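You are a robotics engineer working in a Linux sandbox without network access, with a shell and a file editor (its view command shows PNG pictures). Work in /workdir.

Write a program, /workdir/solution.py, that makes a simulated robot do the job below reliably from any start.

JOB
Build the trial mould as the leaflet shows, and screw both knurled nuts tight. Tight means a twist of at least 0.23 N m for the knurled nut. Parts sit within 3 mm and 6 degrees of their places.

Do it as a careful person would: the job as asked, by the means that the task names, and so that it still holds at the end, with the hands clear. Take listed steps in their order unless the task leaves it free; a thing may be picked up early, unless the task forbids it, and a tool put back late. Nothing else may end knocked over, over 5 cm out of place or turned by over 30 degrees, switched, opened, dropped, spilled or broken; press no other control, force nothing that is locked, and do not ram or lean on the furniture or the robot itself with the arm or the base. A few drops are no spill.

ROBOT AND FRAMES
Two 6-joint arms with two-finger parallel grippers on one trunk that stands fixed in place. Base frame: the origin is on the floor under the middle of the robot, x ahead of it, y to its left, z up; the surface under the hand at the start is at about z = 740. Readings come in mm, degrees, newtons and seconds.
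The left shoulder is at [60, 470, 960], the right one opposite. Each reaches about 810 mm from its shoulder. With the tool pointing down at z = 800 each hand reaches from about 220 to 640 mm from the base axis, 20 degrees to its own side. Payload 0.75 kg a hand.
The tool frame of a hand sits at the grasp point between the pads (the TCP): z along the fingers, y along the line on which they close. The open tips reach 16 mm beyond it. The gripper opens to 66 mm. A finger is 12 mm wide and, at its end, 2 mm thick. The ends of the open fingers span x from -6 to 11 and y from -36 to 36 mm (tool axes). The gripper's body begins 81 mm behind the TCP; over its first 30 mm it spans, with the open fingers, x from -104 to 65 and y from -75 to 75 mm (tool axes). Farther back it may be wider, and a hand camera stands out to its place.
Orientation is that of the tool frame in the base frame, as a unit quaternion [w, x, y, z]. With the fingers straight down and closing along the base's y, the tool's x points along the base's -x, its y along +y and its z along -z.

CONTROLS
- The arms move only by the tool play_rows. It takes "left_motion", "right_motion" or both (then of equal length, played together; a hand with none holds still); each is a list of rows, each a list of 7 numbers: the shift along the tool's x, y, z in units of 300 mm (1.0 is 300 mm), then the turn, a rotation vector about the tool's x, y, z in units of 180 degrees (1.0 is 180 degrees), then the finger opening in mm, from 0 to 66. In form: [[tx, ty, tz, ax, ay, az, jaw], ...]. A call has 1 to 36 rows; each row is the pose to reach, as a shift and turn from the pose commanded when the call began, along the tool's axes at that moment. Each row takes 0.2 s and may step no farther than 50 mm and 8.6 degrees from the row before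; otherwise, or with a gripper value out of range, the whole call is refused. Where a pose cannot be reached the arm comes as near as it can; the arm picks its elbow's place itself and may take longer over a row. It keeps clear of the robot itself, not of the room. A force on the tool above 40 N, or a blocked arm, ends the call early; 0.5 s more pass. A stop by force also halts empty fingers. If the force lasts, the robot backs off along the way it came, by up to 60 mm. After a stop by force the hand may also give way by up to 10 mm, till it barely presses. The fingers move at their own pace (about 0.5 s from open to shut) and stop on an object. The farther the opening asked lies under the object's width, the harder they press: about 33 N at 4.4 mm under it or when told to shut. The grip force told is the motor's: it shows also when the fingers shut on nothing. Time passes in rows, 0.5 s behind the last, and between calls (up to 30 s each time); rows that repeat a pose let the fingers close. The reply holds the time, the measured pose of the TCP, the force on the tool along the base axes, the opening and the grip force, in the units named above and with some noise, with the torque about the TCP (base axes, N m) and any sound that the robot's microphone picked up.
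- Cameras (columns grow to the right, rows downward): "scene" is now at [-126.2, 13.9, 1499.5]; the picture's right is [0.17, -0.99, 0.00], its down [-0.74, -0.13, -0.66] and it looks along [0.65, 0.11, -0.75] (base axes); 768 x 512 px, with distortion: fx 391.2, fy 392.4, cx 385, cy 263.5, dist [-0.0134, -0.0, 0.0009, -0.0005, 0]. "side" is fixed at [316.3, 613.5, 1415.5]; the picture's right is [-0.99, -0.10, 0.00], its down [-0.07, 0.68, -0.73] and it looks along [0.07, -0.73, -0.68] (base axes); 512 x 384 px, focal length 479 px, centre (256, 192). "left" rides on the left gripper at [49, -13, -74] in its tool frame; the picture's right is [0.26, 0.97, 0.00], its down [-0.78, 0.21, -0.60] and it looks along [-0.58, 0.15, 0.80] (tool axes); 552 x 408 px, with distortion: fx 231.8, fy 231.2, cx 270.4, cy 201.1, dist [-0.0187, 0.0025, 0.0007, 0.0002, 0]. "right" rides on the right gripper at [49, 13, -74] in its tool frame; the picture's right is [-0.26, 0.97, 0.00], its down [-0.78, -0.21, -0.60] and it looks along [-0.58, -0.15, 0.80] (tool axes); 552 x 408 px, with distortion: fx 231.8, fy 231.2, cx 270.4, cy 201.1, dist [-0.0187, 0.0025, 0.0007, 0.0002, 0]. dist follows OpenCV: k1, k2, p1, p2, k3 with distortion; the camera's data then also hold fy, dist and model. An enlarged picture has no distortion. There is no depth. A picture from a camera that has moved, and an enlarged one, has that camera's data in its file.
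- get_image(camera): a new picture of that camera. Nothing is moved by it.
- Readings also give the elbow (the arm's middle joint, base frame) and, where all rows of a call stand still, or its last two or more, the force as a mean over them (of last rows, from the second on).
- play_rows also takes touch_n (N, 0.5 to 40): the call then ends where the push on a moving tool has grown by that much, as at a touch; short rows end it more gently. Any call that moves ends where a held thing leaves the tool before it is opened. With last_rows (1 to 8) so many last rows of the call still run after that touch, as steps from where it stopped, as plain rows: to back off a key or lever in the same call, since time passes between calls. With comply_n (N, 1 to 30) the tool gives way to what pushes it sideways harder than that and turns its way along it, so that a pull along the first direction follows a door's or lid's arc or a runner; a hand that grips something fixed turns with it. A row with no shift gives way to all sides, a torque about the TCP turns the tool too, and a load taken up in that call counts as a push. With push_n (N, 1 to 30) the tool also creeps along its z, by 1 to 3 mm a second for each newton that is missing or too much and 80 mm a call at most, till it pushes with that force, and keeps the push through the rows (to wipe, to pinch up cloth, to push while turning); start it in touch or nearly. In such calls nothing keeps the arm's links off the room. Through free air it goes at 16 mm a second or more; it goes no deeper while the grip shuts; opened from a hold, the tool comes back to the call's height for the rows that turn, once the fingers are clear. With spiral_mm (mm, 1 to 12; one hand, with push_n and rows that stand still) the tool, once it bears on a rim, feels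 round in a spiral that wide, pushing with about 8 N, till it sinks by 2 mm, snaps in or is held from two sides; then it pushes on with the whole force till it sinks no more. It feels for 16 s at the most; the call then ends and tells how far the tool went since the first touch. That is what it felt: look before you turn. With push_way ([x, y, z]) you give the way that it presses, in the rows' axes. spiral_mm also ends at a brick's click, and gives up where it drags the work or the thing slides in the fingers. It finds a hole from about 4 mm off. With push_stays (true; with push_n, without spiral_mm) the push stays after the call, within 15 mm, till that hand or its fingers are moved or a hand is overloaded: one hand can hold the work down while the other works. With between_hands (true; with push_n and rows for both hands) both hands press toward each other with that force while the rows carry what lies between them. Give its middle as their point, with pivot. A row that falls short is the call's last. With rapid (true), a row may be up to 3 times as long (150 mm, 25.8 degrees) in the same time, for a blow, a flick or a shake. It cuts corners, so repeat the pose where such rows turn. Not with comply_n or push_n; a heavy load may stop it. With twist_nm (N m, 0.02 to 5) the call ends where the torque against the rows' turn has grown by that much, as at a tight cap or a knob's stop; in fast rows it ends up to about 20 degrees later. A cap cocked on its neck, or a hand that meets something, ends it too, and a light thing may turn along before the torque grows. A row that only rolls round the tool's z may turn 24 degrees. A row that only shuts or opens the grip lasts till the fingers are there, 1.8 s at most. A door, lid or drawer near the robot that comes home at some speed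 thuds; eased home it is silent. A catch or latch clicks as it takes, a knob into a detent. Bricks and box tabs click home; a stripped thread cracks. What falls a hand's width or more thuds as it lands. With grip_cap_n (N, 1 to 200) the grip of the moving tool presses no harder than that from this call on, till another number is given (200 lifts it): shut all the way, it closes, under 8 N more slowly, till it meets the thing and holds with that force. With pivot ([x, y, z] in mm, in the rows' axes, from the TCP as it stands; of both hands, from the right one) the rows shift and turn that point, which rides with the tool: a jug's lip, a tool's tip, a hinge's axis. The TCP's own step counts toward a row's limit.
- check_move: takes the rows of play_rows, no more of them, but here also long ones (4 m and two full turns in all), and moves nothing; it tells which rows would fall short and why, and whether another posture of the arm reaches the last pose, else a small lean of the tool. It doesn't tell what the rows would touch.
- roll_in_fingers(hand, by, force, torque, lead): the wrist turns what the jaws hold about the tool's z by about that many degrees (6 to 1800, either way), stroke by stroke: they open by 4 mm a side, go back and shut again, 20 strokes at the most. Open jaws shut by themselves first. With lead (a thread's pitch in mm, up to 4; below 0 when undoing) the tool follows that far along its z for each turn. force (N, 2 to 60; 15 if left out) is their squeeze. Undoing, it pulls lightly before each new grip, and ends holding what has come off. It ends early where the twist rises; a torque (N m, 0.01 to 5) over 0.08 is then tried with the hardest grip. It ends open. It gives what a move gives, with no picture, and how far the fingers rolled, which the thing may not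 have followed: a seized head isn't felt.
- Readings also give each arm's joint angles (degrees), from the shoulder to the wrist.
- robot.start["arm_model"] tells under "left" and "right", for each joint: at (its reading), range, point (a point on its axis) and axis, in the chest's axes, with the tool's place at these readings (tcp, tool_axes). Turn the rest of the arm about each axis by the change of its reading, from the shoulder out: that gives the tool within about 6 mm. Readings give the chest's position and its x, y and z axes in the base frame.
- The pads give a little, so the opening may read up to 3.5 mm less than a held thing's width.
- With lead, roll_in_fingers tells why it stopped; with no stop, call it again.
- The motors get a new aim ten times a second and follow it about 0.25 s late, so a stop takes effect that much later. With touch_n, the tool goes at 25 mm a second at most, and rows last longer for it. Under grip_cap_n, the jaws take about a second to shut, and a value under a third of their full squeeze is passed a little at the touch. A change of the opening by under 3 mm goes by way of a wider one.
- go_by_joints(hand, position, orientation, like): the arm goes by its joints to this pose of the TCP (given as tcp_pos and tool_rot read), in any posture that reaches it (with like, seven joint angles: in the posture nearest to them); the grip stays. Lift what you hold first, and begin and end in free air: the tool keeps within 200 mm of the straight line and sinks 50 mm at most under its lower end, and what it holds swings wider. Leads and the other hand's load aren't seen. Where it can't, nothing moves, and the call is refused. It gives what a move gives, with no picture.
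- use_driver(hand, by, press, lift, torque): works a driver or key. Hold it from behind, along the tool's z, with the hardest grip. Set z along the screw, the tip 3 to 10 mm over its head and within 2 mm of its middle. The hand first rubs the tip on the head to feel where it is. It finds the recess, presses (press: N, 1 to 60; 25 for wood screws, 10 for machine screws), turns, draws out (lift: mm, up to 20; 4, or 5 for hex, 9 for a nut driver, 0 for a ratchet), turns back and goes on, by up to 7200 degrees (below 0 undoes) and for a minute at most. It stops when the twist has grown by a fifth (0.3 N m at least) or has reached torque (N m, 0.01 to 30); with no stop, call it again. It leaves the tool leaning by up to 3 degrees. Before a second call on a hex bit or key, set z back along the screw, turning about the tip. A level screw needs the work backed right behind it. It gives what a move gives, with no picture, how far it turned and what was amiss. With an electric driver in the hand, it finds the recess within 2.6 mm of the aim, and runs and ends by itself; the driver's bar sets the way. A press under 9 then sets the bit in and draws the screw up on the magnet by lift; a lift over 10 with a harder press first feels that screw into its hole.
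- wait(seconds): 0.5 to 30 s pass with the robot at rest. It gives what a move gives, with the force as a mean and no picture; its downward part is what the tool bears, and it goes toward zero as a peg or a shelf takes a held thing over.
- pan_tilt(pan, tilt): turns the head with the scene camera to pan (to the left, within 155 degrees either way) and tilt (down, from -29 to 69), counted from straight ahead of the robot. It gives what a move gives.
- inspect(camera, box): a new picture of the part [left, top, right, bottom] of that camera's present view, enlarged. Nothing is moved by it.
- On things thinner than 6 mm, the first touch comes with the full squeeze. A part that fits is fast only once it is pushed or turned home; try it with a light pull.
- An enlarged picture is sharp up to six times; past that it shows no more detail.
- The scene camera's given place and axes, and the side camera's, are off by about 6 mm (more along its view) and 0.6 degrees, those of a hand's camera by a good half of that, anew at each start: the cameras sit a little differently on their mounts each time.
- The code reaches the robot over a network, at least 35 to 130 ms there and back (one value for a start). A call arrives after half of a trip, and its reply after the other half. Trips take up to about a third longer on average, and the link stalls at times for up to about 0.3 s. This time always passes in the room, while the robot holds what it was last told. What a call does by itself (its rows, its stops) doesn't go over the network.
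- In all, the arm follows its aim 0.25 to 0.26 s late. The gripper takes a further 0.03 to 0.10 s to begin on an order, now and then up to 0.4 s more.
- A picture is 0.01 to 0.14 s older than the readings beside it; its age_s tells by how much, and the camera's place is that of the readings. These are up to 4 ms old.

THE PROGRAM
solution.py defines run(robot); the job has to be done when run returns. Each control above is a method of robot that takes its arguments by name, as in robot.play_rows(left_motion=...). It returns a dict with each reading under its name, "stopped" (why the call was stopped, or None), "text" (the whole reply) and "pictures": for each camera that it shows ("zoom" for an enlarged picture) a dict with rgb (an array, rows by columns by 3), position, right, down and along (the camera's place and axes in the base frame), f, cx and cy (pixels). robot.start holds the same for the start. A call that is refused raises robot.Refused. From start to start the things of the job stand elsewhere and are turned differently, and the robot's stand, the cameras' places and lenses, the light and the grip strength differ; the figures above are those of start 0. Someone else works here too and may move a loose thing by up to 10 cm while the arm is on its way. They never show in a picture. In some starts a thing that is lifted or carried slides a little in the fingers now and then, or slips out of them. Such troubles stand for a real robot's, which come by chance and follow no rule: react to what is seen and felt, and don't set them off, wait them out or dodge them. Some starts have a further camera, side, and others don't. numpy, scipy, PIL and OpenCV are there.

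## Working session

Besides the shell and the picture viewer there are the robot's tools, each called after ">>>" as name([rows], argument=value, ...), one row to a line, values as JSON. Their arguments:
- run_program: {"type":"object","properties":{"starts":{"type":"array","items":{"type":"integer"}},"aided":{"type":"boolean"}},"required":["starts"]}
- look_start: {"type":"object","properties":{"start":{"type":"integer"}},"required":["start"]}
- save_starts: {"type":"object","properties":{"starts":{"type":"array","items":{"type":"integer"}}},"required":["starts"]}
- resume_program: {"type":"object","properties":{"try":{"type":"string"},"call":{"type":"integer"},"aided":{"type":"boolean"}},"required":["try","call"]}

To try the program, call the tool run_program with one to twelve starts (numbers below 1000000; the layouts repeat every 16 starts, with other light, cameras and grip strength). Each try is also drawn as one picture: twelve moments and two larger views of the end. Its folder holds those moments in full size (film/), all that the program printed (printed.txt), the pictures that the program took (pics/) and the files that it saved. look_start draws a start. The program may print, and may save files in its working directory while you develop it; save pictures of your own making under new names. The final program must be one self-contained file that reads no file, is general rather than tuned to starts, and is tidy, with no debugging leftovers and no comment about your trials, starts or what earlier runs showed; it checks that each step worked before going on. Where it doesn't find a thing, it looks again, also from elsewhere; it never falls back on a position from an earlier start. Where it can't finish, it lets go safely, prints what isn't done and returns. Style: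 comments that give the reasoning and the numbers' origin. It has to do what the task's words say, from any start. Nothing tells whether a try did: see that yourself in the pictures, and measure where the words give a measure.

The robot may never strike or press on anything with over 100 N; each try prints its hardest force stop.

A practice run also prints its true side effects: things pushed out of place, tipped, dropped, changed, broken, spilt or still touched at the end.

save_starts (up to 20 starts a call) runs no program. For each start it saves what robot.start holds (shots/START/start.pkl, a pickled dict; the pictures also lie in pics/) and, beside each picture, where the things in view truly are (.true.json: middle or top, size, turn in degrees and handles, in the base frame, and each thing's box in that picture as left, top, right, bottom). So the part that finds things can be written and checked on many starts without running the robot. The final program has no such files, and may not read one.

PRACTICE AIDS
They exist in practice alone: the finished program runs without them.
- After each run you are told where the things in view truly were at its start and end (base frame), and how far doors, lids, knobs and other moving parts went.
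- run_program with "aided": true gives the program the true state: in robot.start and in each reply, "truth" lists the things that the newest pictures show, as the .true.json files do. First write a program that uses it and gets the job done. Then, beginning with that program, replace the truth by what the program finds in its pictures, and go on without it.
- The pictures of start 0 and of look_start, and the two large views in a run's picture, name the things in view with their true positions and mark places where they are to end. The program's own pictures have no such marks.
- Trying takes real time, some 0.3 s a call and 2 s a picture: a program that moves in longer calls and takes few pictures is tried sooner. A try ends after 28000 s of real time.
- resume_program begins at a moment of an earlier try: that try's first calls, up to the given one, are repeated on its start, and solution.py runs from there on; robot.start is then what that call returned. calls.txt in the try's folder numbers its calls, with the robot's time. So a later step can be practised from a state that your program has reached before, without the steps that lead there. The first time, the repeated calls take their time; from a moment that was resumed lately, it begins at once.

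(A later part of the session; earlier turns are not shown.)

```bash
cd /workdir; cat src/00_head.py src/25_parts.py src/42_hand.py src/35_find.py; cat dev/tail.py dev/mk.py dev/lg.sh
```

```text
"""Builds the trial mould of the leaflet and screws its two nuts tight."""

import collections
import functools
import itertools

import cv2
import numpy as np
from scipy import ndimage
from scipy.linalg import block_diag
from scipy.spatial import ConvexHull
from scipy.spatial.transform import Rotation


# --------------------------------------------------------------------------
# The parts. Sizes in mm, measured in enlarged pictures; each shape's origin is
# the middle of its underside.
# --------------------------------------------------------------------------

TABLE = 740.0
BOTH = (1, -1)
PILLAR = 50.0               # the pillars stand this far from the middle, along x
PILLARS = [(s * PILLAR, 0, 0) for s in BOTH]
GUIDE_PIN = 16.0            # the springs' pins, along y
EJECTOR_PIN = 21.0          # the ejector's pins and the inserts' pockets, along x


def slab(length, width, height):
    return box(-length / 2, length / 2, -width / 2, width / 2, 0, height)


SHAPES = {
    "base": Shape(
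        [slab(176, 84, 15)],
        [(s * PILLAR, 0, [(4.9, 16), (4.9, 94), (4, 94), (4, 109.7), (3.4, 110.8)]) for s in BOTH]
        + [(0, s * GUIDE_PIN, [(3.7, 16), (3.7, 43.6), (3, 44.4)]) for s in BOTH]
        + [(s * PILLAR, -s * 19, [(2.2, 16), (2.2, 22)]) for s in BOTH]),
    "ejector": Shape(
        [slab(70, 50, 11.7)],
        [(s * EJECTOR_PIN, 0, [(2.4, 11.7), (2.4, 58.5), (1.6, 59.5)]) for s in BOTH],
        [(0, s * GUIDE_PIN, 4.6, 11.7) for s in BOTH]),
    "spring": Shape([], [(0, 0, [(7.1, 0.5), (7.1, 18.6)])], [(0, 0, 5.1, 18.6)]),
    "riser": Shape([slab(26, 56, 32)], [],
                   [(0, 0, 5.5, 32)] + [(0, s * 19, 3.6, 32) for s in BOTH]),
    "core": Shape(
        [slab(128, 56, 18)], [], [(s * PILLAR, 0, 5.3, 18) for s in BOTH],
        [rectangle(-13.3, 13.3, -15.3, 15.3, 18) + (s * EJECTOR_PIN, 0, 0) for s in BOTH]),
    "insert": Shape([slab(26, 30, 19.5)], [], [(0, 0, 3.7, 17)],
                    [rectangle(-11, 11, -12.6, 12.6, 19.5)], sunk=2.5),
    "cavity": Shape([slab(128, 56, 20)], [],
                    [(s * PILLAR, 0, 8.2, 20) for s in BOTH] + [(0, 0, 5.2, 20)]),
    "bush": Shape([], [(0, 0, [(7.9, 0.6), (7.9, 15.8), (11.9, 15.8), (11.9, 25.7)])],
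                  [(0, 0, 5.3, 26)]),
    "sprue": Shape([], [(0, 0, [(4.9, 0.6), (4.9, 15.5), (11.8, 15.5), (11.8, 29), (11, 29.7)])],
                   [(0, 0, 7, 29.7)]),
    "ring": Shape([], [(0, 0, [(24.9, 0), (24.9, 10.4)])], [(0, 0, 12.7, 10.4)]),
    "nut": Shape([], [(0, 0, [(8.2, 0), (8.2, 7), (13.9, 7), (13.9, 16.6)])],
                 [(0, 0, 4, 16.6)]),
    "block": Shape([slab(40, 40, 19)], [], [(0, 0, 5.5, 19)]),
}
TALLEST = 60.0              # of the loose parts
PILLAR_TOP = 111.0
WEIGHTS = collections.defaultdict(lambda: 0.3, ejector=1.0, riser=3.0, core=3.3, cavity=3.3)
FINISHED = Shape([slab(176, 84, 16), slab(128, 56, 97), slab(128, 28, 113)])

# The leaflet's steps. A part's seat is given on the part that locates it; entry
# is the height over the seat at which it first meets pins or the rim of a hole.
Step = collections.namedtuple("Step", "kind on seat entry")
STEPS = (
    [Step("ejector", "base", (0, 0, 16), 28.5)]
    + [Step("spring", "base", (0, s * GUIDE_PIN, 28), 16.5) for s in BOTH]
    + [Step("riser", "base", (s * PILLAR, 0, 16), 95) for s in BOTH]
    + [Step("core", "base", (0, 0, 48), 63)]
    + [Step("insert", "core", (s * EJECTOR_PIN, 0, 8), 19.5) for s in BOTH]
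    + [Step("cavity", "base", (0, 0, 66), 45)]
    + [Step("bush", "base", (s * PILLAR, 0, 70), 41) for s in BOTH]
    + [Step("sprue", "cavity", (0, 0, 4.5), 15.5)]
    + [Step("ring", "sprue", (0, 0, 15.5), 14.5)]
    + [Step("nut", "base", (s * PILLAR, 0, 96), 15) for s in BOTH])

# Colours as logarithms of their ratio to the table's, which takes out light and
# colour cast: brightness, red over green, green over blue; then their spreads.
STEEL = np.array([[-0.1, -0.02, -0.05], [0.4, 0.035, 0.03]])
BLACK = np.array([[-1.0, -0.04, -0.09], [0.5, 0.08, 0.1]])
RED = np.array([[-0.8, 1.0, 0.08], [0.6, 0.35, 0.18]])
BLUE = np.array([[-0.75, -0.3, -0.55], [0.6, 0.2, 0.27]])
BRASS = np.array([[-0.45, 0.17, 0.56], [0.7, 0.07, 0.25]])
COPPER = np.array([[-0.5, 0.46, 0.42], [0.7, 0.14, 0.2]])
TAN = np.array([[-0.25, 0.24, 0.36], [0.6, 0.08, 0.14]])

# For each kind: its name, how many there are, its colour, and the turn after
# which it looks the same again (0 for round things).
Kind = collections.namedtuple("Kind", "name count colour period")
KINDS = {
    "cavity": Kind("cavity plate", 1, BRASS, 180),
    "core": Kind("core plate", 1, STEEL, 180),
    "base": Kind("base plate", 1, STEEL, 180),
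    "ejector": Kind("ejector plate", 1, RED, 180),
    "riser": Kind("riser block", 2, BLACK, 180),
    "ring": Kind("locating ring", 1, BLACK, 0),
    "block": Kind("wooden block", 1, TAN, 90),
    "insert": Kind("copper insert", 2, COPPER, 180),
    "nut": Kind("knurled nut", 2, BLACK, 0),
    "bush": Kind("guide bush", 2, BRASS, 0),
    "spring": Kind("return spring", 2, BLUE, 0),
    "sprue": Kind("sprue bush", 1, STEEL, 0),
}


# The gripper in its tool frame, measured in the cameras' pictures; a finger's y
# counts from its pad. The pads' middle lies 2.5 mm off the TCP along x.
TIP, PAD_X = 16.5, 2.5
WEDGE = np.vstack([rectangle(-17, 15.3, 4, 20.9, -24.8), rectangle(-2.7, 7.9, 0, 0.2, TIP)])
FINGER = [np.vstack([rectangle(-17, 15.3, 1, 21, -24.8), rectangle(-3.5, 8.5, 0, 2, TIP)]),
          np.vstack([rectangle(-25, 22, 2, 27, -45), rectangle(-17, 17, 1, 22, -24.8)]),
          box(-25, 22, 2, 27, -81, -45)]
OUTLINES = {s: Shape([WEDGE * (1, s, 1)]) for s in BOTH}
FINGERS = {s: Shape([block * (1, s, 1) for block in FINGER]) for s in BOTH}
PALM = Shape([box(-23, 23, -75, 75, -111, -81),          # the fingers' rail
              box(23, 66, -28, 28, -100, -70),           # the camera
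              box(-104, -23, -32, 32, -145, -97),        # the housing opposite
              box(-40, 35, -38, 38, -HAND - 30, -111)])


def gripper(tool, opening, margin=1.5):
    """The two fingers and, last, the palm."""
    return [Body(FINGERS[s], tool @ upright(0, s * opening / 2, 0), margin)
            for s in BOTH] + [Body(PALM, tool, margin)]


def skin(blocks, step):
    """Points about step mm apart on the faces of these blocks."""
    points = []
    for c in blocks:
        u, v, w = np.meshgrid(*[np.linspace(0, 1, int(norm(c[k] - c[0]) / step) + 2)
                                for k in (1, 3, 4)])
        outer = (u % 1 == 0) | (v % 1 == 0) | (w % 1 == 0)
        u, v, w = u[outer], v[outer], w[outer]
        ring = np.c_[(1 - u) * (1 - v), u * (1 - v), u * v, (1 - u) * v]
        points.append(np.c_[ring * (1 - w[:, None]), ring * w[:, None]] @ c)
    return np.vstack(points)


# The palm is taken as 4 mm larger, so that it keeps off the table too.
FINGER_SKIN = skin(FINGER, 5)
PALM_SKIN = skin([c + 4 * np.sign(c - c.mean(0)) for c in PALM.solids], 8)


def gripper_skin(opening):
    finger = FINGER_SKIN + (0, opening / 2, 0)
    return np.vstack([finger, finger * (1, -1, 1), PALM_SKIN])


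def tool_at(point, yaw, tilt):
    """The tool's pose that has its pads, 4 mm behind the tips, straight over a
    point and the tips' lowest corner level with it. The fingers close along
    the y axis turned by yaw, and are tilted about that line."""
    R = turn(2, yaw) @ turn(1, tilt) @ DOWN
    pad = R @ (PAD_X, 0, TIP - 4)
    lowest = min((R @ (PAD_X + s * 6, 0, TIP))[2] for s in BOTH)
    return frame(R, point - np.r_[pad[:2], lowest])


class Calibration:
    """Where a tool truly is, given where it is read.

    The difference is taken as a Gaussian process: an offset of each joint, part
    fixed, part changing slowly with posture and part growing with the load, and
    a rigid offset between the robot's frame and that of the head's pictures.
    Every look of the hand's camera at known parts adds a sample.
    """

    FIXED = np.array([1.2, 1.0, 1.0, 2.5, 4.0, 2.0])        # degrees per joint
    CHANGING = np.array([0.12, 0.3, 0.24, 0.2, 0.4, 0.16])
    OVER = np.array([60.0, 45, 45, 60, 45, 180])            # degrees of posture
    PER_NEWTON = np.array([0.01, 0.06, 0.06, 0.04, 0.06, 0.01])
    RIGID = np.r_[6, 6, 1, np.radians([0.35, 0.35, 0.3])]
    IN_TOOL = np.r_[0.6, 0.6, 0.6, np.radians([0.15, 0.15, 0.15])]
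    SCATTER = np.diag(np.r_[0.3, 0.3, 0.3, np.radians([0.12, 0.12, 0.12])] ** 2)
    KEPT = 40                                               # samples

    def __init__(self, shoulder):
        self.shoulder = shoulder
        self.load = 0.0
        self.samples, self.offsets, self.noises = [], [], []
        self.weights, self.residual = np.zeros((0, 0)), np.zeros(6)
        # The joints' offsets turn the tool by degrees, but shift it by no more
        # than some 6 mm in the middle of the bench.
        J = jacobian(shoulder, inverse(shoulder, frame(DOWN, (500, shoulder[1] / 8, 850))))[:3]
        self.fixed = np.linalg.cholesky(np.linalg.inv(np.diag(self.FIXED ** -2) + J.T @ J / 36))

    def describe(self, read):
        """The posture, and the offset's basis: its steady and changing parts."""
        q = inverse(self.shoulder, read)
        J = jacobian(self.shoulder, q)
        rigid = np.eye(6)
        rigid[:3, 3:] = np.cross(np.eye(3), read[:3, 3] - (480, 0, TABLE)).T
        return q, np.hstack([J @ self.fixed, J * self.PER_NEWTON * self.load, rigid * self.RIGID,
                             np.kron(np.eye(2), read[:3, :3]) * self.IN_TOOL]), J * self.CHANGING

    def kernel(self, a, b):
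        near = np.exp(-0.5 * (((a[0] - b[0]) / self.OVER) ** 2).sum())
        return a[1] @ b[1].T + near * a[2] @ b[2].T

    def add(self, read, true, covariance):
        for kept, new in ((self.samples, self.describe(read)), (self.offsets, gap(read, true)),
                          (self.noises, covariance + self.SCATTER)):
            kept[:] = kept[1 - self.KEPT:] + [new]
        K = np.block([[self.kernel(a, b) for b in self.samples] for a in self.samples])
        self.weights = np.linalg.inv(K + block_diag(*self.noises))
        # The moves that follow a look count on exactly what it saw.
        self.residual = gap(read, true) - self.offset(read)[0]

    def offset(self, read):
        """The expected offset at this reading, and its covariance."""
        here = self.describe(read)
        k = np.hstack([np.zeros((6, 0))] + [self.kernel(here, s) for s in self.samples])
        gain = k @ self.weights
        return gain @ np.ravel(self.offsets), self.kernel(here, here) - gain @ k.T + self.SCATTER

    def true(self, read):
        return nudged(read, self.offset(read)[0] + self.residual, read[:3, 3])

    def reading(self, true):
        """The reading at which the tool is truly at this pose."""
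        read = true
        for _ in range(3):
            read = nudged(true, -self.offset(read)[0] - self.residual, true[:3, 3])
        return read


# --------------------------------------------------------------------------
# Finding the parts in the head's picture of the bench
# --------------------------------------------------------------------------

class Part(Body):
    """A thing on the bench. doubt is how far off its place may be (mm)."""

    def __init__(self, kind, pose):
        super().__init__(SHAPES[kind], pose)
        self.kind, self.name = kind, KINDS[kind].name
        self.doubt = 1.0

    def distance(self, points):
        """From the nearest of these points to the box or can that it fits in."""
        Q = np.abs(apply(inv(self.pose), points) - self.shape.middle)
        half = self.shape.high - self.shape.middle
        if KINDS[self.kind].period == 0:
            Q, half = np.c_[norm(Q[:, :2]), Q[:, 2]], half[1:]
        return norm(np.maximum(Q - half, 0)).min(initial=np.inf)

    def sliding(self, doubt=None):
        """The freedom of a thing that rests on something level."""
        mm = self.doubt if doubt is None else doubt
        is_round = KINDS[self.kind].period == 0 and lean_of(self.pose) % 180 < 1
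        degrees = 0 if is_round else np.degrees(mm / self.shape.radius)
        return Free([self], self.middle, np.array([mm, mm, 0, 0, 0, degrees]))


def joined(left, right):
    """One picture from two overlapping enlargements of a camera's view."""
    k = left["f"] / right["f"]
    dx, dy = left["cx"] - k * right["cx"], left["cy"] - k * right["cy"]
    rows, columns = left["rgb"].shape[:2]
    shift = np.array([[k, 0, dx], [0, k, dy]]) + [0, 0, (k - 1) * PIXEL_MIDDLE]
    rgb = cv2.warpAffine(right["rgb"], shift, (int(dx + k * columns), rows),
                         flags=cv2.INTER_CUBIC, borderMode=cv2.BORDER_REPLICATE)
    # Blended, so that the seam makes no edge.
    share = np.clip((columns - 2 - np.arange(columns)) / (columns - dx - 4), 0, 1)[:, None]
    rgb[:, :columns] = share * left["rgb"] + (1 - share) * rgb[:, :columns]
    return dict(left, rgb=rgb)


def disc(radius):
    return cv2.getStructuringElement(cv2.MORPH_ELLIPSE, (2 * int(radius) + 1,) * 2)


def silhouette(view, bodies, grow=0):
    mask = np.zeros(view.size[::-1], np.uint8)
    for body in bodies:
        for corners in body.shape.solids:
            uv = np.rint(view.project(apply(body.pose, corners))).astype(np.int32)
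            cv2.fillConvexPoly(mask, cv2.convexHull(uv), 1)
    return (cv2.dilate(mask, disc(grow)) if grow else mask) > 0


class Overview(View):
    """The whole bench, about a pixel to the millimetre."""

    def __init__(self, picture, pose):
        super().__init__(picture, pose)
        middle = self.project([(x, y, TABLE) for x in range(370, 600, 4)
                               for y in range(-200, 200, 4)])
        u, v = np.rint(middle[self.inside(middle)]).astype(int).T
        # The table's colour is the commonest one there; the median, taken anew
        # over the nearer half of the samples, closes in on it.
        logs = np.log(self.smooth + 3)
        r, g, b = logs.transpose(2, 0, 1)
        tint = np.dstack([logs.mean(2), r - g, g - b])
        table = np.median(tint[v, u], 0)
        for _ in range(3):
            off = norm((tint[v, u] - table) * [0.1, 1, 1])
            table = np.median(tint[v, u][off <= np.median(off)], 0)
        self.tint = tint - table
        # Bare table has that tint, shadows included, and no edge runs across it.
        soft = cv2.GaussianBlur(self.tint, (0, 0), 1.2)
        slope = np.hypot(*np.gradient(self.tint[..., 0]))
        even = ((norm(soft[..., 1:]) < 0.03) & (np.abs(soft[..., 0] + 0.15) < 0.4)
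                & (slope < 0.035)).astype(np.uint8)
        _, labels = cv2.connectedComponents(cv2.erode(even, disc(1)), connectivity=4)
        counts = np.bincount(labels[v, u], minlength=labels.max() + 1)
        bare = (counts > 0.1 * counts[1:].max())[labels] & (labels > 0)
        self.bare = cv2.dilate(bare.astype(np.uint8), disc(3)) > 0
        self.plain = cv2.dilate(even, disc(2)) > 0
        self.bench = np.zeros_like(even)
        cv2.fillConvexPoly(self.bench, cv2.convexHull(cv2.findNonZero(bare.astype(np.uint8))), 1)

    def on_level(self, uv, z):
        ray = self.pose[:3, :3] @ np.r_[(uv - self.centre) / self.f, 1]
        return self.eye + ray * (z - self.eye[2]) / ray[2]

    def likeness(self, kind):
        mean, spread = KINDS[kind].colour.astype(np.float32)
        return np.exp(-0.5 * (((self.tint - mean) / spread) ** 4).sum(2))

    def spots(self, kind, likeness, known, count):
        """Places of this kind's colour that have bare table around them."""
        size = SHAPES[kind].high - SHAPES[kind].low
        taken = silhouette(self, known, 3)
        new, width = likeness * ~taken * self.bench, size[:2].min()
        score = (cv2.GaussianBlur(new, (0, 0), 0.3 * width)
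                 - cv2.blur(new, (int(3 * size[:2].max()),) * 2))
        around = cv2.blur((self.plain | taken).astype(np.float32), (int(size[0] + 50),) * 2)
        score *= np.clip(around / 0.55, 0, 1) ** 2
        for _ in range(count):
            _, best, _, uv = cv2.minMaxLoc(score)
            if best > 0.08:
                yield self.on_level(np.array(uv), TABLE + min(size[2], 20) / 2)
            cv2.circle(score, uv, int(0.35 * size[:2].sum()), 0, -1)

    def best_near(self, kind, spot, rest, known):
        """The part in this attitude, shifted and turned to where its edges fit."""
        shape = SHAPES[kind]
        period = KINDS[kind].period if lean_of(rest) % 180 < 1 else 360
        reach = 6 + 0.6 * shape.radius
        steps = np.arange(-reach, reach, max(1.5, reach / 20))
        shifts = np.array(list(itertools.product(steps, steps, [0])))
        found = []
        for yaw in np.arange(0, max(period, 1), min(15, np.degrees(5 / shape.radius))):
            part = Part(kind, upright(spot[0], spot[1], TABLE, yaw) @ rest)
            trace = Trace(self, part, [])
            if len(trace) > 10:
                _, uv, normals = (a[::len(trace) // 120 + 1] for a in trace.pixels())
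                moved = self.project(part.middle + shifts) - self.project(part.middle)
                score = self.edge_score(uv + moved[:, None], normals,
                                        1 + int(shape.radius > 30)).mean(1)
                part.pose = shifted(part.pose, shifts[score.argmax()])
                found.append((score.max(), part))
        best = [part for _, part in sorted(found, key=lambda f: -f[0])[:2]]
        for part in best:
            # A long part's long edges fit wherever it is along them.
            if shape.radius > 30:
                coarse_fit([Trace(self, part, [])], part.sliding(0.1 * shape.radius), 1, 1500)
            fine_fit([(self, part)], [part.sliding(3)], known, 2.0)
        return best

    def merit(self, part, known, likeness):
        """From 0 to 1: edges where they should be, its colour inside them, and
        table or other parts around them."""
        edges, _ = agreement([self], [part], known)
        inside, taken = silhouette(self, [part]), silhouette(self, known, 4)
        band = silhouette(self, [part], 12) & ~silhouette(self, [part], 5)
        own = inside & ~taken
        if own.sum() < 0.4 * inside.sum() + 1:
            return 0.0
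        colour = min(1, likeness[own].mean() / 0.5)
        apart = 1 - likeness[band & ~taken].sum() / band.sum()
        return edges * colour * apart * min(1, (self.plain | taken)[band].mean() / 0.6)

    def find(self, kind, known, rests=(np.eye(4),), spots=8):
        """The best part of this kind that isn't known yet, and its merit."""
        likeness, best = self.likeness(kind), (0.0, None)
        for spot in self.spots(kind, likeness, known, spots):
            for rest in rests:
                for part in self.best_near(kind, spot, rest, known):
                    best = max(best, (self.merit(part, known, likeness), part),
                               key=lambda b: b[0])
            if best[0] > 0.62:
                break
        return best
# ---- development instrumentation (not part of the final program)
import pickle, time, traceback, sys
np.set_printoptions(precision=1, suppress=True, linewidth=220)
D6 = np.array([1, 1, 1, 57.3, 57.3, 57.3])
LOGF = open('log.txt', 'w'); REC = []; COUNT = collections.Counter()
def log(*a):
    _print('%4d' % (len(REC) + OFFSET), *a, file=LOGF, flush=True)
def _draw(view, bodies, others, k=2):
    im = (255 * (view.rgb[:, :, ::-1] / 255.) ** 0.8).astype(np.uint8)
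    im = cv2.resize(im, None, fx=k, fy=k, interpolation=cv2.INTER_CUBIC)
    for b in bodies:
        t = Trace(view, b, others)
        if len(t):
            for (u, v), s in zip((t.pixels()[1] + 0.5) * k - 0.5, t.agreement()):
                cv2.circle(im, (int(round(u)), int(round(v))), 1 if k > 1 else 0, (0, 255, 0) if s > 0.5 else (255, 0, 255), -1)
    return im
class Spy:
    def __init__(self, robot):
        self.robot, self.start, self.Refused = robot, robot.start, robot.Refused
    def __getattr__(self, name):
        def call(**k):
            try:
                r = getattr(self.robot, name)(**k)
            except self.Refused as e:
                log('REFUSED', name, e); REC.append((name, k, str(e))); raise
            REC.append((name, k, r)); COUNT[name] += 1
            if name == 'roll_in_fingers' or r.get('stopped') or 'sound' in r['text'].lower():
                log(name, {a: b for a, b in k.items() if 'motion' not in a}, 'STOP', r.get('stopped'), '|', ' / '.join(l for l in r['text'].split('\n') if not l.startswith(('left_', 'right_', 'chest', 'head', 'time')))[:500])
            return r
        return call
def wrapm(cls, name):
    def deco(f):
        old = getattr(cls, name)
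        setattr(cls, name, lambda self, *a, **k: f(old, self, *a, **k))
    return deco
@wrapm(Eyes, 'look')
def _(old, self, arm, *a, **k):
    before = arm.tool; grip = arm.grip if arm.held else None; t0 = time.process_time()
    shown = old(self, arm, *a, **k)
    log('  look', arm.hand[0], 'innov', gap(before, arm.tool) * D6, 'grip', gap(grip, arm.grip) * D6 if arm.held else '',
        'held %.2f/%d' % agreement([arm.view], [arm.held], arm.in_view) if arm.held else '', ' '.join('%s%d/%d' % (p.kind[:2].upper() if p in self.bench.mould else p.kind[:2], 100 * s[0], s[1]) for p, s in shown.items()))
    cv2.imwrite('v%04d.jpg' % (len(REC) + OFFSET), _draw(arm.view, [b for b in arm.in_view if isinstance(b, Part)], arm.in_view))
    return shown
@wrapm(Arm, 'follow')
def _(old, self, path, *a, **k):
    sag = self.sag.copy()
    try:
        return old(self, path, *a, **k)
    finally:
        with np.printoptions(precision=2):
            log('    follow', self.hand[0], len(path), 'to', self.read[:3, 3].round(), 'miss', (gap(forward(self.shoulder, path[-1]), self.read) * D6).round(1), 'sag', sag, 'F', np.array(self.reply[self.hand + '_ft_force']), 'w', self.width)
@wrapm(Arm, 'stir')
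def _(old, self, r, d):
    b = self.read; old(self, r, d); log('  STIR', r, 'at %.1f' % ((self.calibration.true(b) @ self.grip)[2, 3] - TABLE), 'moved', gap(b, self.read) * D6)
@wrapm(Arm, 'peck')
def _(old, self, T, *a):
    old(self, T, *a); log('  PECK off', (gap(T, self.tool) * D6))
@wrapm(Hands, 'sink')
def _(old, self, arm, home, short):
    a = (gap(home, arm.tool) * D6)[:3]
    old(self, arm, home, short); log('  sunk', arm.held.kind, 'from', a, 'short %.1f' % short, (gap(home, arm.tool) * D6))
@wrapm(Eyes, 'height_on_pins')
def _(old, self, *a):
    share, part = old(self, *a); log('  on pins %.2f' % share, part and gap(self.bench.seat(self.bench.step), part.pose) * D6); return share, part
@wrapm(Overview, 'find')
def _(old, self, kind, *a, **k):
    m, p = old(self, kind, *a, **k)
    if len(REC) + OFFSET > 8 or m < 0.45: log('  find', kind, '%.2f' % m, p and p.place, p and round(lean_of(p.pose)))
    return m, p
@wrapm(Job, 'survey')
def _(old, self):
    _save(self, 's%04d.z' % (len(REC) + OFFSET)); log('SURVEY', self.bench.lacking); old(self); log('  surveyed', self.bench.lacking)
_print = print
def print(*a):
    log('PRINT', *a); _print(*[str(x)[:110] for x in a])
@wrapm(Arm, 'set_jaw')
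def _(old, self, w, **k):
    b = self.read; old(self, w, **k); log('    jaw', w, '->', self.width, self.reply[self.hand + '_gripper_force'], 'moved', gap(b, self.read) * D6)
for _n in ('pick', 'carry', 'tow', 'fit'):
    @wrapm(Hands, _n)
    def _(old, self, *a, _n=_n, **k):
        log(_n.upper(), *[x.kind if isinstance(x, (Part, Step)) else x.hand if isinstance(x, Arm) else
                          'tilt %d at %s' % (round(180 - lean_of(x.tool)), x.tool[:3, 3]) if isinstance(x, Hold) else
                          'to %s' % x.pose[:2, 3] if isinstance(x, Shift) else '%d steps to %s %d' % (len(x.poses), x.poses[-1][:2, 3], yaw_of(x.poses[-1])) if isinstance(x, Tow) else x for x in a])
        return old(self, *a, **k)
import io, base64, zlib
def _save(job, f):
    names = {id(v): k for k, v in globals().items() if isinstance(v, (type, Shape)) and getattr(v, '__module__', '') == Job.__module__}
    names.update({id(v): 'SHAPES["%s"]' % k for k, v in SHAPES.items()})
    class P(pickle.Pickler):
        def persistent_id(self, o):
            return 'SPY[0]' if isinstance(o, Spy) else 'None' if isinstance(o, (View, Trace)) else names.get(id(o))
    b = io.BytesIO(); P(b).dump(job); open(f, 'wb').write(zlib.compress(b.getvalue(), 1))
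def _load(data):
    class U(pickle.Unpickler):
        def persistent_load(self, k): return eval(k)
    return U(io.BytesIO(zlib.decompress(data))).load()
SPY = [None]; STATE = None; OFFSET = 0
@wrapm(Job, 'advance')
def _(old, self):
    _save(self, 's%04d.z' % (len(REC) + OFFSET)); return old(self)
_run = run
def run(robot):
    SPY[0] = Spy(robot)
    try:
        if STATE:
            job = _load(base64.b64decode(STATE)); job.__dict__.setdefault('mirages', []); [a.take(a.reply) for a in job.arms]; job.begin = lambda: job.__dict__.pop('begin'); job.build()
        else:
            _run(SPY[0])
    except Exception:
        log('CRASH', ' < '.join('%s:%d' % (f.name, f.lineno) for f in traceback.extract_tb(sys.exc_info()[2])[::-1] if f.name not in ('_', '<lambda>')), repr(sys.exc_info()[1])); print(repr(sys.exc_info()[1])[:200])
    print(sum(COUNT.values()), 'calls', COUNT['get_image'] + COUNT['inspect'], 'pics cpu %.0f' % time.process_time())
    pickle.dump((robot.start, REC, STATE, OFFSET), open('rec.pkl', 'wb'))
# mk.py [run state]  -> builds solution.py with instrumentation, optionally resuming from a saved state
import sys,glob,base64,ast
s=''.join(open(f).read() for f in sorted(glob.glob('/workdir/src/*.py')))+'\n\n'+open('/workdir/dev/tail.py').read()
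if len(sys.argv)>2:
    n=int(sys.argv[2]); s+='\nSTATE=%r; OFFSET=%d\n'%(base64.b64encode(open('/workdir/runs/%s/s%04d.z'%(sys.argv[1],n),'rb').read()),n)
ast.parse(s); open('/workdir/solution.py','w').write(s)
#!/bin/bash
# lg.sh RUN [from [to]] : the log without sags; lg.sh RUN -s : only the main lines
f=/workdir/runs/$1/log.txt
if [ "$2" = -s ]; then grep -v "^.... *follow\|^.... *jaw\|^.... *look" $f | cut -c1-${W:-170}; else
awk -v a=${2:-0} -v b=${3:-99999} '$1>=a && $1<=b' $f | sed 's/ sag \[[^]]*\]//; s/ *follow / /; s/  */ /g; s/\[ /[/g' | cut -c1-${W:-170}; fi
```

```bash
cd /workdir; W=200 dev/lg.sh 021_start1 -s | tail -62; cat runs/021_start1/printed.txt | tail -5; ls runs/021_start1 | head -30
```

```text
 490   sunk nut from [-0.5 -0.7 20.1] short 8.0 [-0.5  0.8  9.2  0.9  0.3  0.4]
 498 turned roll 128.9 lag 0.61 twist 0.15 [437.1 215.2 850.2] [4.2, -2.8, 3.8] 24.6 30.3 [([453.0, 169.0, 796.0], -74.0), ([438.0, 217.0, 851.0], 85.0)]
 504 turned roll 139.3 lag 0.64 twist 0.04 [438.7 215.9 850.1] [0.2, 0.1, 0.8] 24.7 32.7 [([453.0, 169.0, 796.0], -74.0), ([438.0, 217.0, 850.0], 156.0)]
 511 turned roll 139.8 lag 0.10 twist 0.08 [438.5 215.8 849.7] [-0.8, 0.4, -0.7] 24.4 32.2 [([453.0, 169.0, 796.0], -74.0), ([438.0, 217.0, 849.0], -132.0)]
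 518 turned roll 139.7 lag 0.29 twist 0.13 [437.7 215.8 849.1] [1.7, -1.8, -0.4] 24.5 32.2 [([453.0, 169.0, 796.0], -74.0), ([438.0, 217.0, 848.0], -63.0)]
 525 turned roll 139.7 lag 0.29 twist 0.07 [438.8 216.  848.5] [0.9, 0.1, -0.3] 25.5 33.1 [([452.0, 169.0, 796.0], -74.0), ([438.0, 217.0, 847.0], 9.0)]
 532 turned roll 139.2 lag 0.58 twist 0.12 [438.4 216.  848.4] [0.8, -1.3, -1.2] 24.7 31.5 [([452.0, 169.0, 796.0], -74.0), ([438.0, 217.0, 846.0], 81.0)]
 539 turned roll 139.6 lag 0.19 twist 0.08 [438.7 216.  847.3] [1.3, -1.2, -1.3] 25.2 33.1 [([452.0, 169.0, 796.0], -74.0), ([438.0, 217.0, 845.0], 151.0)]
 557 tight roll -20.5 lag 0.32 twist 0.11 [438.1 215.9 848. ] [0.1, -1.3, 0.0] 26.8 33.3 [([452.0, 169.0, 796.0], -74.0), ([438.0, 217.0, 844.0], 22.0)]
 558 tight roll -18.5 lag 0.29 twist 0.17 [438.1 215.9 847.9] [-0.5, 0.2, 0.2] 26.8 32.8 [([452.0, 169.0, 796.0], -74.0), ([438.0, 217.0, 844.0], 20.0)]
 559 tight roll -16.6 lag 0.40 twist 0.13 [438.1 215.9 848. ] [0.5, -2.2, 0.1] 26.8 32.8 [([452.0, 169.0, 796.0], -74.0), ([438.0, 217.0, 844.0], 18.0)]
 560 tight roll -14.6 lag 0.39 twist 0.16 [438.1 216.  848. ] [-2.6, 1.1, 1.3] 26.8 32.9 [([452.0, 169.0, 796.0], -74.0), ([438.0, 217.0, 844.0], 16.0)]
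 561 tight roll -12.8 lag 0.62 twist 0.11 [438.1 216.  848. ] [1.0, -2.1, 1.4] 26.8 32.6 [([452.0, 169.0, 796.0], -74.0), ([438.0, 217.0, 844.0], 14.0)]
 562 tight roll -10.6 lag 0.37 twist 0.16 [438.1 216.  847.9] [1.1, -2.1, 0.5] 26.8 33.1 [([452.0, 169.0, 796.0], -74.0), ([438.0, 217.0, 844.0], 12.0)]
 563 tight roll -8.7 lag 0.49 twist 0.18 [438.1 216.  847.9] [2.5, -1.4, -0.8] 26.8 33.0 [([452.0, 169.0, 796.0], -74.0), ([438.0, 217.0, 844.0], 10.0)]
 564 tight roll -6.7 lag 0.44 twist 0.18 [438.2 216.  847.9] [1.5, -1.5, 0.0] 26.8 32.8 [([452.0, 169.0, 796.0], -74.0), ([438.0, 217.0, 844.0], 8.0)]
 565 tight roll -4.9 lag 0.63 twist 0.20 [438.2 216.1 847.9] [1.8, -1.3, -0.5] 26.8 33.4 [([452.0, 169.0, 796.0], -74.0), ([438.0, 217.0, 844.0], 7.0)]
 566 tight roll -2.7 lag 0.47 twist 0.19 [438.2 216.1 847.9] [-2.6, 1.2, -0.3] 26.8 33.8 [([452.0, 169.0, 796.0], -74.0), ([438.0, 217.0, 844.0], 4.0)]
 567 tight roll -0.6 lag 0.42 twist 0.16 [438.2 216.1 847.9] [-0.6, 0.2, 0.2] 26.8 32.6 [([452.0, 169.0, 796.0], -74.0), ([438.0, 217.0, 844.0], 2.0)]
 568 tight roll 1.3 lag 0.48 twist 0.24 [438.2 216.1 847.9] [-0.7, -0.6, -0.9] 26.8 33.0 [([452.0, 169.0, 796.0], -74.0), ([438.0, 217.0, 844.0], 1.0)]
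 569 tight roll 3.1 lag 0.65 twist 0.23 [438.2 216.1 847.9] [-0.4, 0.6, -0.5] 26.8 33.1 [([452.0, 169.0, 796.0], -74.0), ([438.0, 217.0, 844.0], -1.0)]
 570 tight roll 5.2 lag 0.56 twist 0.26 [438.2 216.1 847.9] [-2.0, 1.5, 0.4] 26.8 32.8 [([452.0, 169.0, 796.0], -74.0), ([438.0, 217.0, 844.0], -3.0)]
 571 tight roll 7.4 lag 0.41 twist 0.24 [438.2 216.1 847.9] [-1.0, -0.3, -0.4] 26.8 33.2 [([452.0, 169.0, 796.0], -74.0), ([438.0, 217.0, 844.0], -6.0)]
 572 tight roll 9.1 lag 0.67 twist 0.30 [438.3 216.2 847.9] [-0.1, -0.2, -0.2] 26.8 33.3 [([452.0, 169.0, 796.0], -74.0), ([438.0, 217.0, 844.0], -7.0)]
 573 tight roll 10.9 lag 0.83 twist 0.27 [438.4 216.1 847.9] [-0.2, -0.4, -0.1] 26.8 33.0 [([452.0, 169.0, 796.0], -74.0), ([438.0, 217.0, 844.0], -8.0)]
 574 tight roll 13.0 lag 0.73 twist 0.26 [438.4 216.1 848. ] [0.0, -0.7, -0.7] 26.7 33.0 [([452.0, 169.0, 796.0], -74.0), ([438.0, 217.0, 844.0], -9.0)]
 575 tight roll 15.1 lag 0.65 twist 0.24 [438.3 216.1 848. ] [1.4, -0.7, 0.4] 26.4 32.9 [([452.0, 169.0, 796.0], -74.0), ([438.0, 217.0, 844.0], -9.0)]
 576 tight roll 17.3 lag 0.46 twist 0.16 [438.2 216.3 848. ] [0.3, -1.0, 0.0] 26.4 33.3 [([452.0, 169.0, 796.0], -74.0), ([438.0, 217.0, 844.0], -9.0)]
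 577 tight roll 19.3 lag 0.49 twist 0.23 [438.2 216.3 848. ] [2.4, -0.9, -0.3] 26.3 32.7 [([452.0, 169.0, 796.0], -74.0), ([438.0, 217.0, 844.0], -9.0)]
 578 tight roll 21.5 lag 0.32 twist 0.25 [438.4 216.  848. ] [1.8, -1.5, -0.4] 26.1 32.6 [([452.0, 169.0, 796.0], -74.0), ([438.0, 217.0, 844.0], -9.0)]
 579 tight roll 22.6 lag 1.13 twist 0.40 [438.4 216.  848. ] [-1.2, -1.1, 0.3] 26.0 33.1 [([452.0, 169.0, 796.0], -74.0), ([438.0, 217.0, 844.0], -10.0)]
 580 tight roll 24.8 lag 0.97 twist 0.36 [438.3 216.  848. ] [-0.2, -1.1, 0.1] 26.0 33.0 [([452.0, 169.0, 796.0], -74.0), ([438.0, 217.0, 844.0], -12.0)]
 581 tight roll 26.7 lag 1.05 twist 0.39 [438.3 216.  848. ] [-1.4, -0.7, -0.6] 26.0 32.9 [([452.0, 169.0, 796.0], -74.0), ([438.0, 217.0, 844.0], -13.0)]
 582 tight roll 28.9 lag 0.90 twist 0.42 [438.2 216.1 848. ] [-1.3, 0.9, 0.2] 26.0 32.7 [([452.0, 169.0, 796.0], -74.0), ([438.0, 217.0, 844.0], -15.0)]
 583 tight roll 31.1 lag 0.71 twist 0.42 [438.3 216.1 848. ] [2.8, -3.7, -0.3] 26.0 33.0 [([452.0, 169.0, 796.0], -74.0), ([438.0, 217.0, 844.0], -17.0)]
 584 tight roll 32.8 lag 0.93 twist 0.44 [438.2 216.2 848. ] [-2.7, 0.0, -0.4] 26.0 32.7 [([452.0, 169.0, 796.0], -74.0), ([438.0, 217.0, 844.0], -18.0)]
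 585 relaxed roll 33.0 lag -0.12 twist -0.02 [438.2 216.2 848. ] [3.4, -3.0, -0.1] 26.0 32.8 [([452.0, 169.0, 796.0], -74.0), ([438.0, 217.0, 844.0], -18.0)]
 586 open roll 33.0 lag -0.12 twist 0.04 [438.4 216.1 848. ] [3.2, -2.2, -0.2] 38.3 0.0 [([452.0, 169.0, 796.0], -74.0), ([438.0, 217.0, 844.0], -18.0)]
 588   on pins 0.56 [-0.4  1.2  1.7  0.2  0.5 -0. ]
 588 CARRY nut to [330.   0.]
 588 PICK right nut tilt 0 at [470.4 -93.2 764.5]
 606 PICK left nut tilt 0 at [330.2   2.5 764.5]
 614 FIT left nut
 622   sunk nut from [-0.3  0.8 20.6] short 8.0 [-0.1  0.2  8.   0.3 -0.3 -0.1]
 629 turned roll 129.1 lag 0.80 twist 0.11 [464.8 119.  850.4] [-0.3, 0.6, 1.2] 24.6 31.3 [([452.0, 169.0, 796.0], -74.0), ([467.0, 121.0, 851.0], 120.0), ([438.0, 217.0, 844.0], -18.0)]
 635 turned roll 139.5 lag 0.43 twist 0.10 [465.6 119.3 849.5] [4.4, -3.9, 0.4] 24.4 29.7 [([452.0, 169.0, 796.0], -74.0), ([466.0, 121.0, 850.0], -167.0), ([438.0, 217.0, 844.0], -18.0)]
 642 turned roll 139.7 lag 0.44 twist 0.11 [466.3 119.5 848.7] [-1.6, 0.9, -0.1] 24.9 30.8 [([452.0, 169.0, 796.0], -74.0), ([466.0, 121.0, 849.0], -97.0), ([438.0, 217.0, 844.0], -18.0)]
 649 turned roll 139.5 lag 0.63 twist 0.13 [466.4 119.6 847.1] [2.3, -1.7, 0.7] 24.6 32.8 [([452.0, 169.0, 796.0], -74.0), ([466.0, 121.0, 848.0], -26.0), ([438.0, 217.0, 844.0], -18.0)]
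 656 turned roll 139.5 lag 0.72 twist 0.11 [465.9 119.5 846.1] [-1.9, 1.3, 0.0] 24.1 30.7 [([452.0, 169.0, 796.0], -74.0), ([466.0, 121.0, 847.0], 45.0), ([438.0, 217.0, 844.0], -18.0)]
 663 turned roll 139.6 lag 0.43 twist 0.11 [465.2 119.3 844.7] [-1.3, 0.5, -0.2] 24.8 30.8 [([452.0, 169.0, 796.0], -74.0), ([466.0, 121.0, 846.0], 116.0), ([438.0, 217.0, 844.0], -18.0)]
 670 turned roll 139.6 lag 0.42 twist 0.09 [466.3 119.6 844.4] [-0.7, 0.9, 0.4] 24.7 32.9 [([452.0, 169.0, 796.0], -74.0), ([466.0, 121.0, 845.0], -171.0), ([438.0, 217.0, 844.0], -18.0)]
 677 play_rows {'twist_nm': 0.15} STOP stopped in row 26 (left hand): the torque grew by the amount asked; the commanded pose is now the measured one | left joints allow a turn about the tool's z of: 
 677 STOP roll 28.8 lag 0.16 twist -0.43 [466.3 119.6 842.9] [-2.8, 3.4, -0.7] 24.2 31.0 [([452.0, 169.0, 796.0], -74.0), ([466.0, 121.0, 844.0], 10.0), ([438.0, 217.0, 844.0], -18.0)]
 678 tight roll 28.6 lag 1.33 twist 0.04 [466.3 119.6 842.9] [0.0, 0.0, -0.3] 24.2 30.3 [([452.0, 169.0, 796.0], -74.0), ([466.0, 121.0, 844.0], 10.0), ([438.0, 217.0, 844.0], -18.0)]
 679 tight roll 28.6 lag 2.33 twist 0.40 [466.3 119.6 842.9] [0.6, -1.1, 0.0] 24.2 31.8 [([452.0, 169.0, 796.0], -74.0), ([466.0, 121.0, 844.0], 10.0), ([438.0, 217.0, 844.0], -18.0)]
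 680 tight roll 29.3 lag 2.64 twist 0.48 [466.4 119.6 842.8] [1.5, -1.4, 1.0] 24.2 30.8 [([452.0, 169.0, 796.0], -74.0), ([466.0, 121.0, 844.0], 9.0), ([438.0, 217.0, 844.0], -18.0)]
 681 tight roll 30.1 lag 2.83 twist 0.53 [466.4 119.6 842.8] [6.1, -6.2, 3.1] 24.2 31.4 [([452.0, 169.0, 796.0], -74.0), ([466.0, 121.0, 844.0], 9.0), ([438.0, 217.0, 844.0], -18.0)]
 682 tight roll 31.2 lag 2.68 twist 0.48 [466.4 119.6 842.8] [0.7, -0.8, 0.2] 24.2 30.5 [([452.0, 169.0, 796.0], -74.0), ([466.0, 121.0, 844.0], 8.0), ([438.0, 217.0, 844.0], -18.0)]
 683 relaxed roll 30.9 lag 0.49 twist -0.44 [466.3 119.6 842.8] [-0.2, 0.2, -0.4] 24.2 30.9 [([452.0, 169.0, 796.0], -74.0), ([466.0, 121.0, 844.0], 8.0), ([438.0, 217.0, 844.0], -18.0)]
 684 open roll 30.1 lag 1.31 twist -0.09 [466.1 119.8 842.8] [0.0, 0.1, -0.1] 38.2 0.1 [([452.0, 169.0, 796.0], -74.0), ([466.0, 121.0, 844.0], 8.0), ([438.0, 217.0, 844.0], -18.0)]
 686   on pins 0.63 [-0.5  0.  -0.1  0.3 -0.1 -0. ]
 689 PRINT 212 calls 9 pics cpu 7
212 calls 9 pics cpu 7
calls.txt
film
film.png
log.txt
pics
printed.txt
rec.pkl
s0477.z
s0588.z
s0606.z
solution.py
v0479.jpg
v0485.jpg
v0488.jpg
v0588.jpg
v0591.jpg
v0609.jpg
v0616.jpg
v0620.jpg
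v0686.jpg
```

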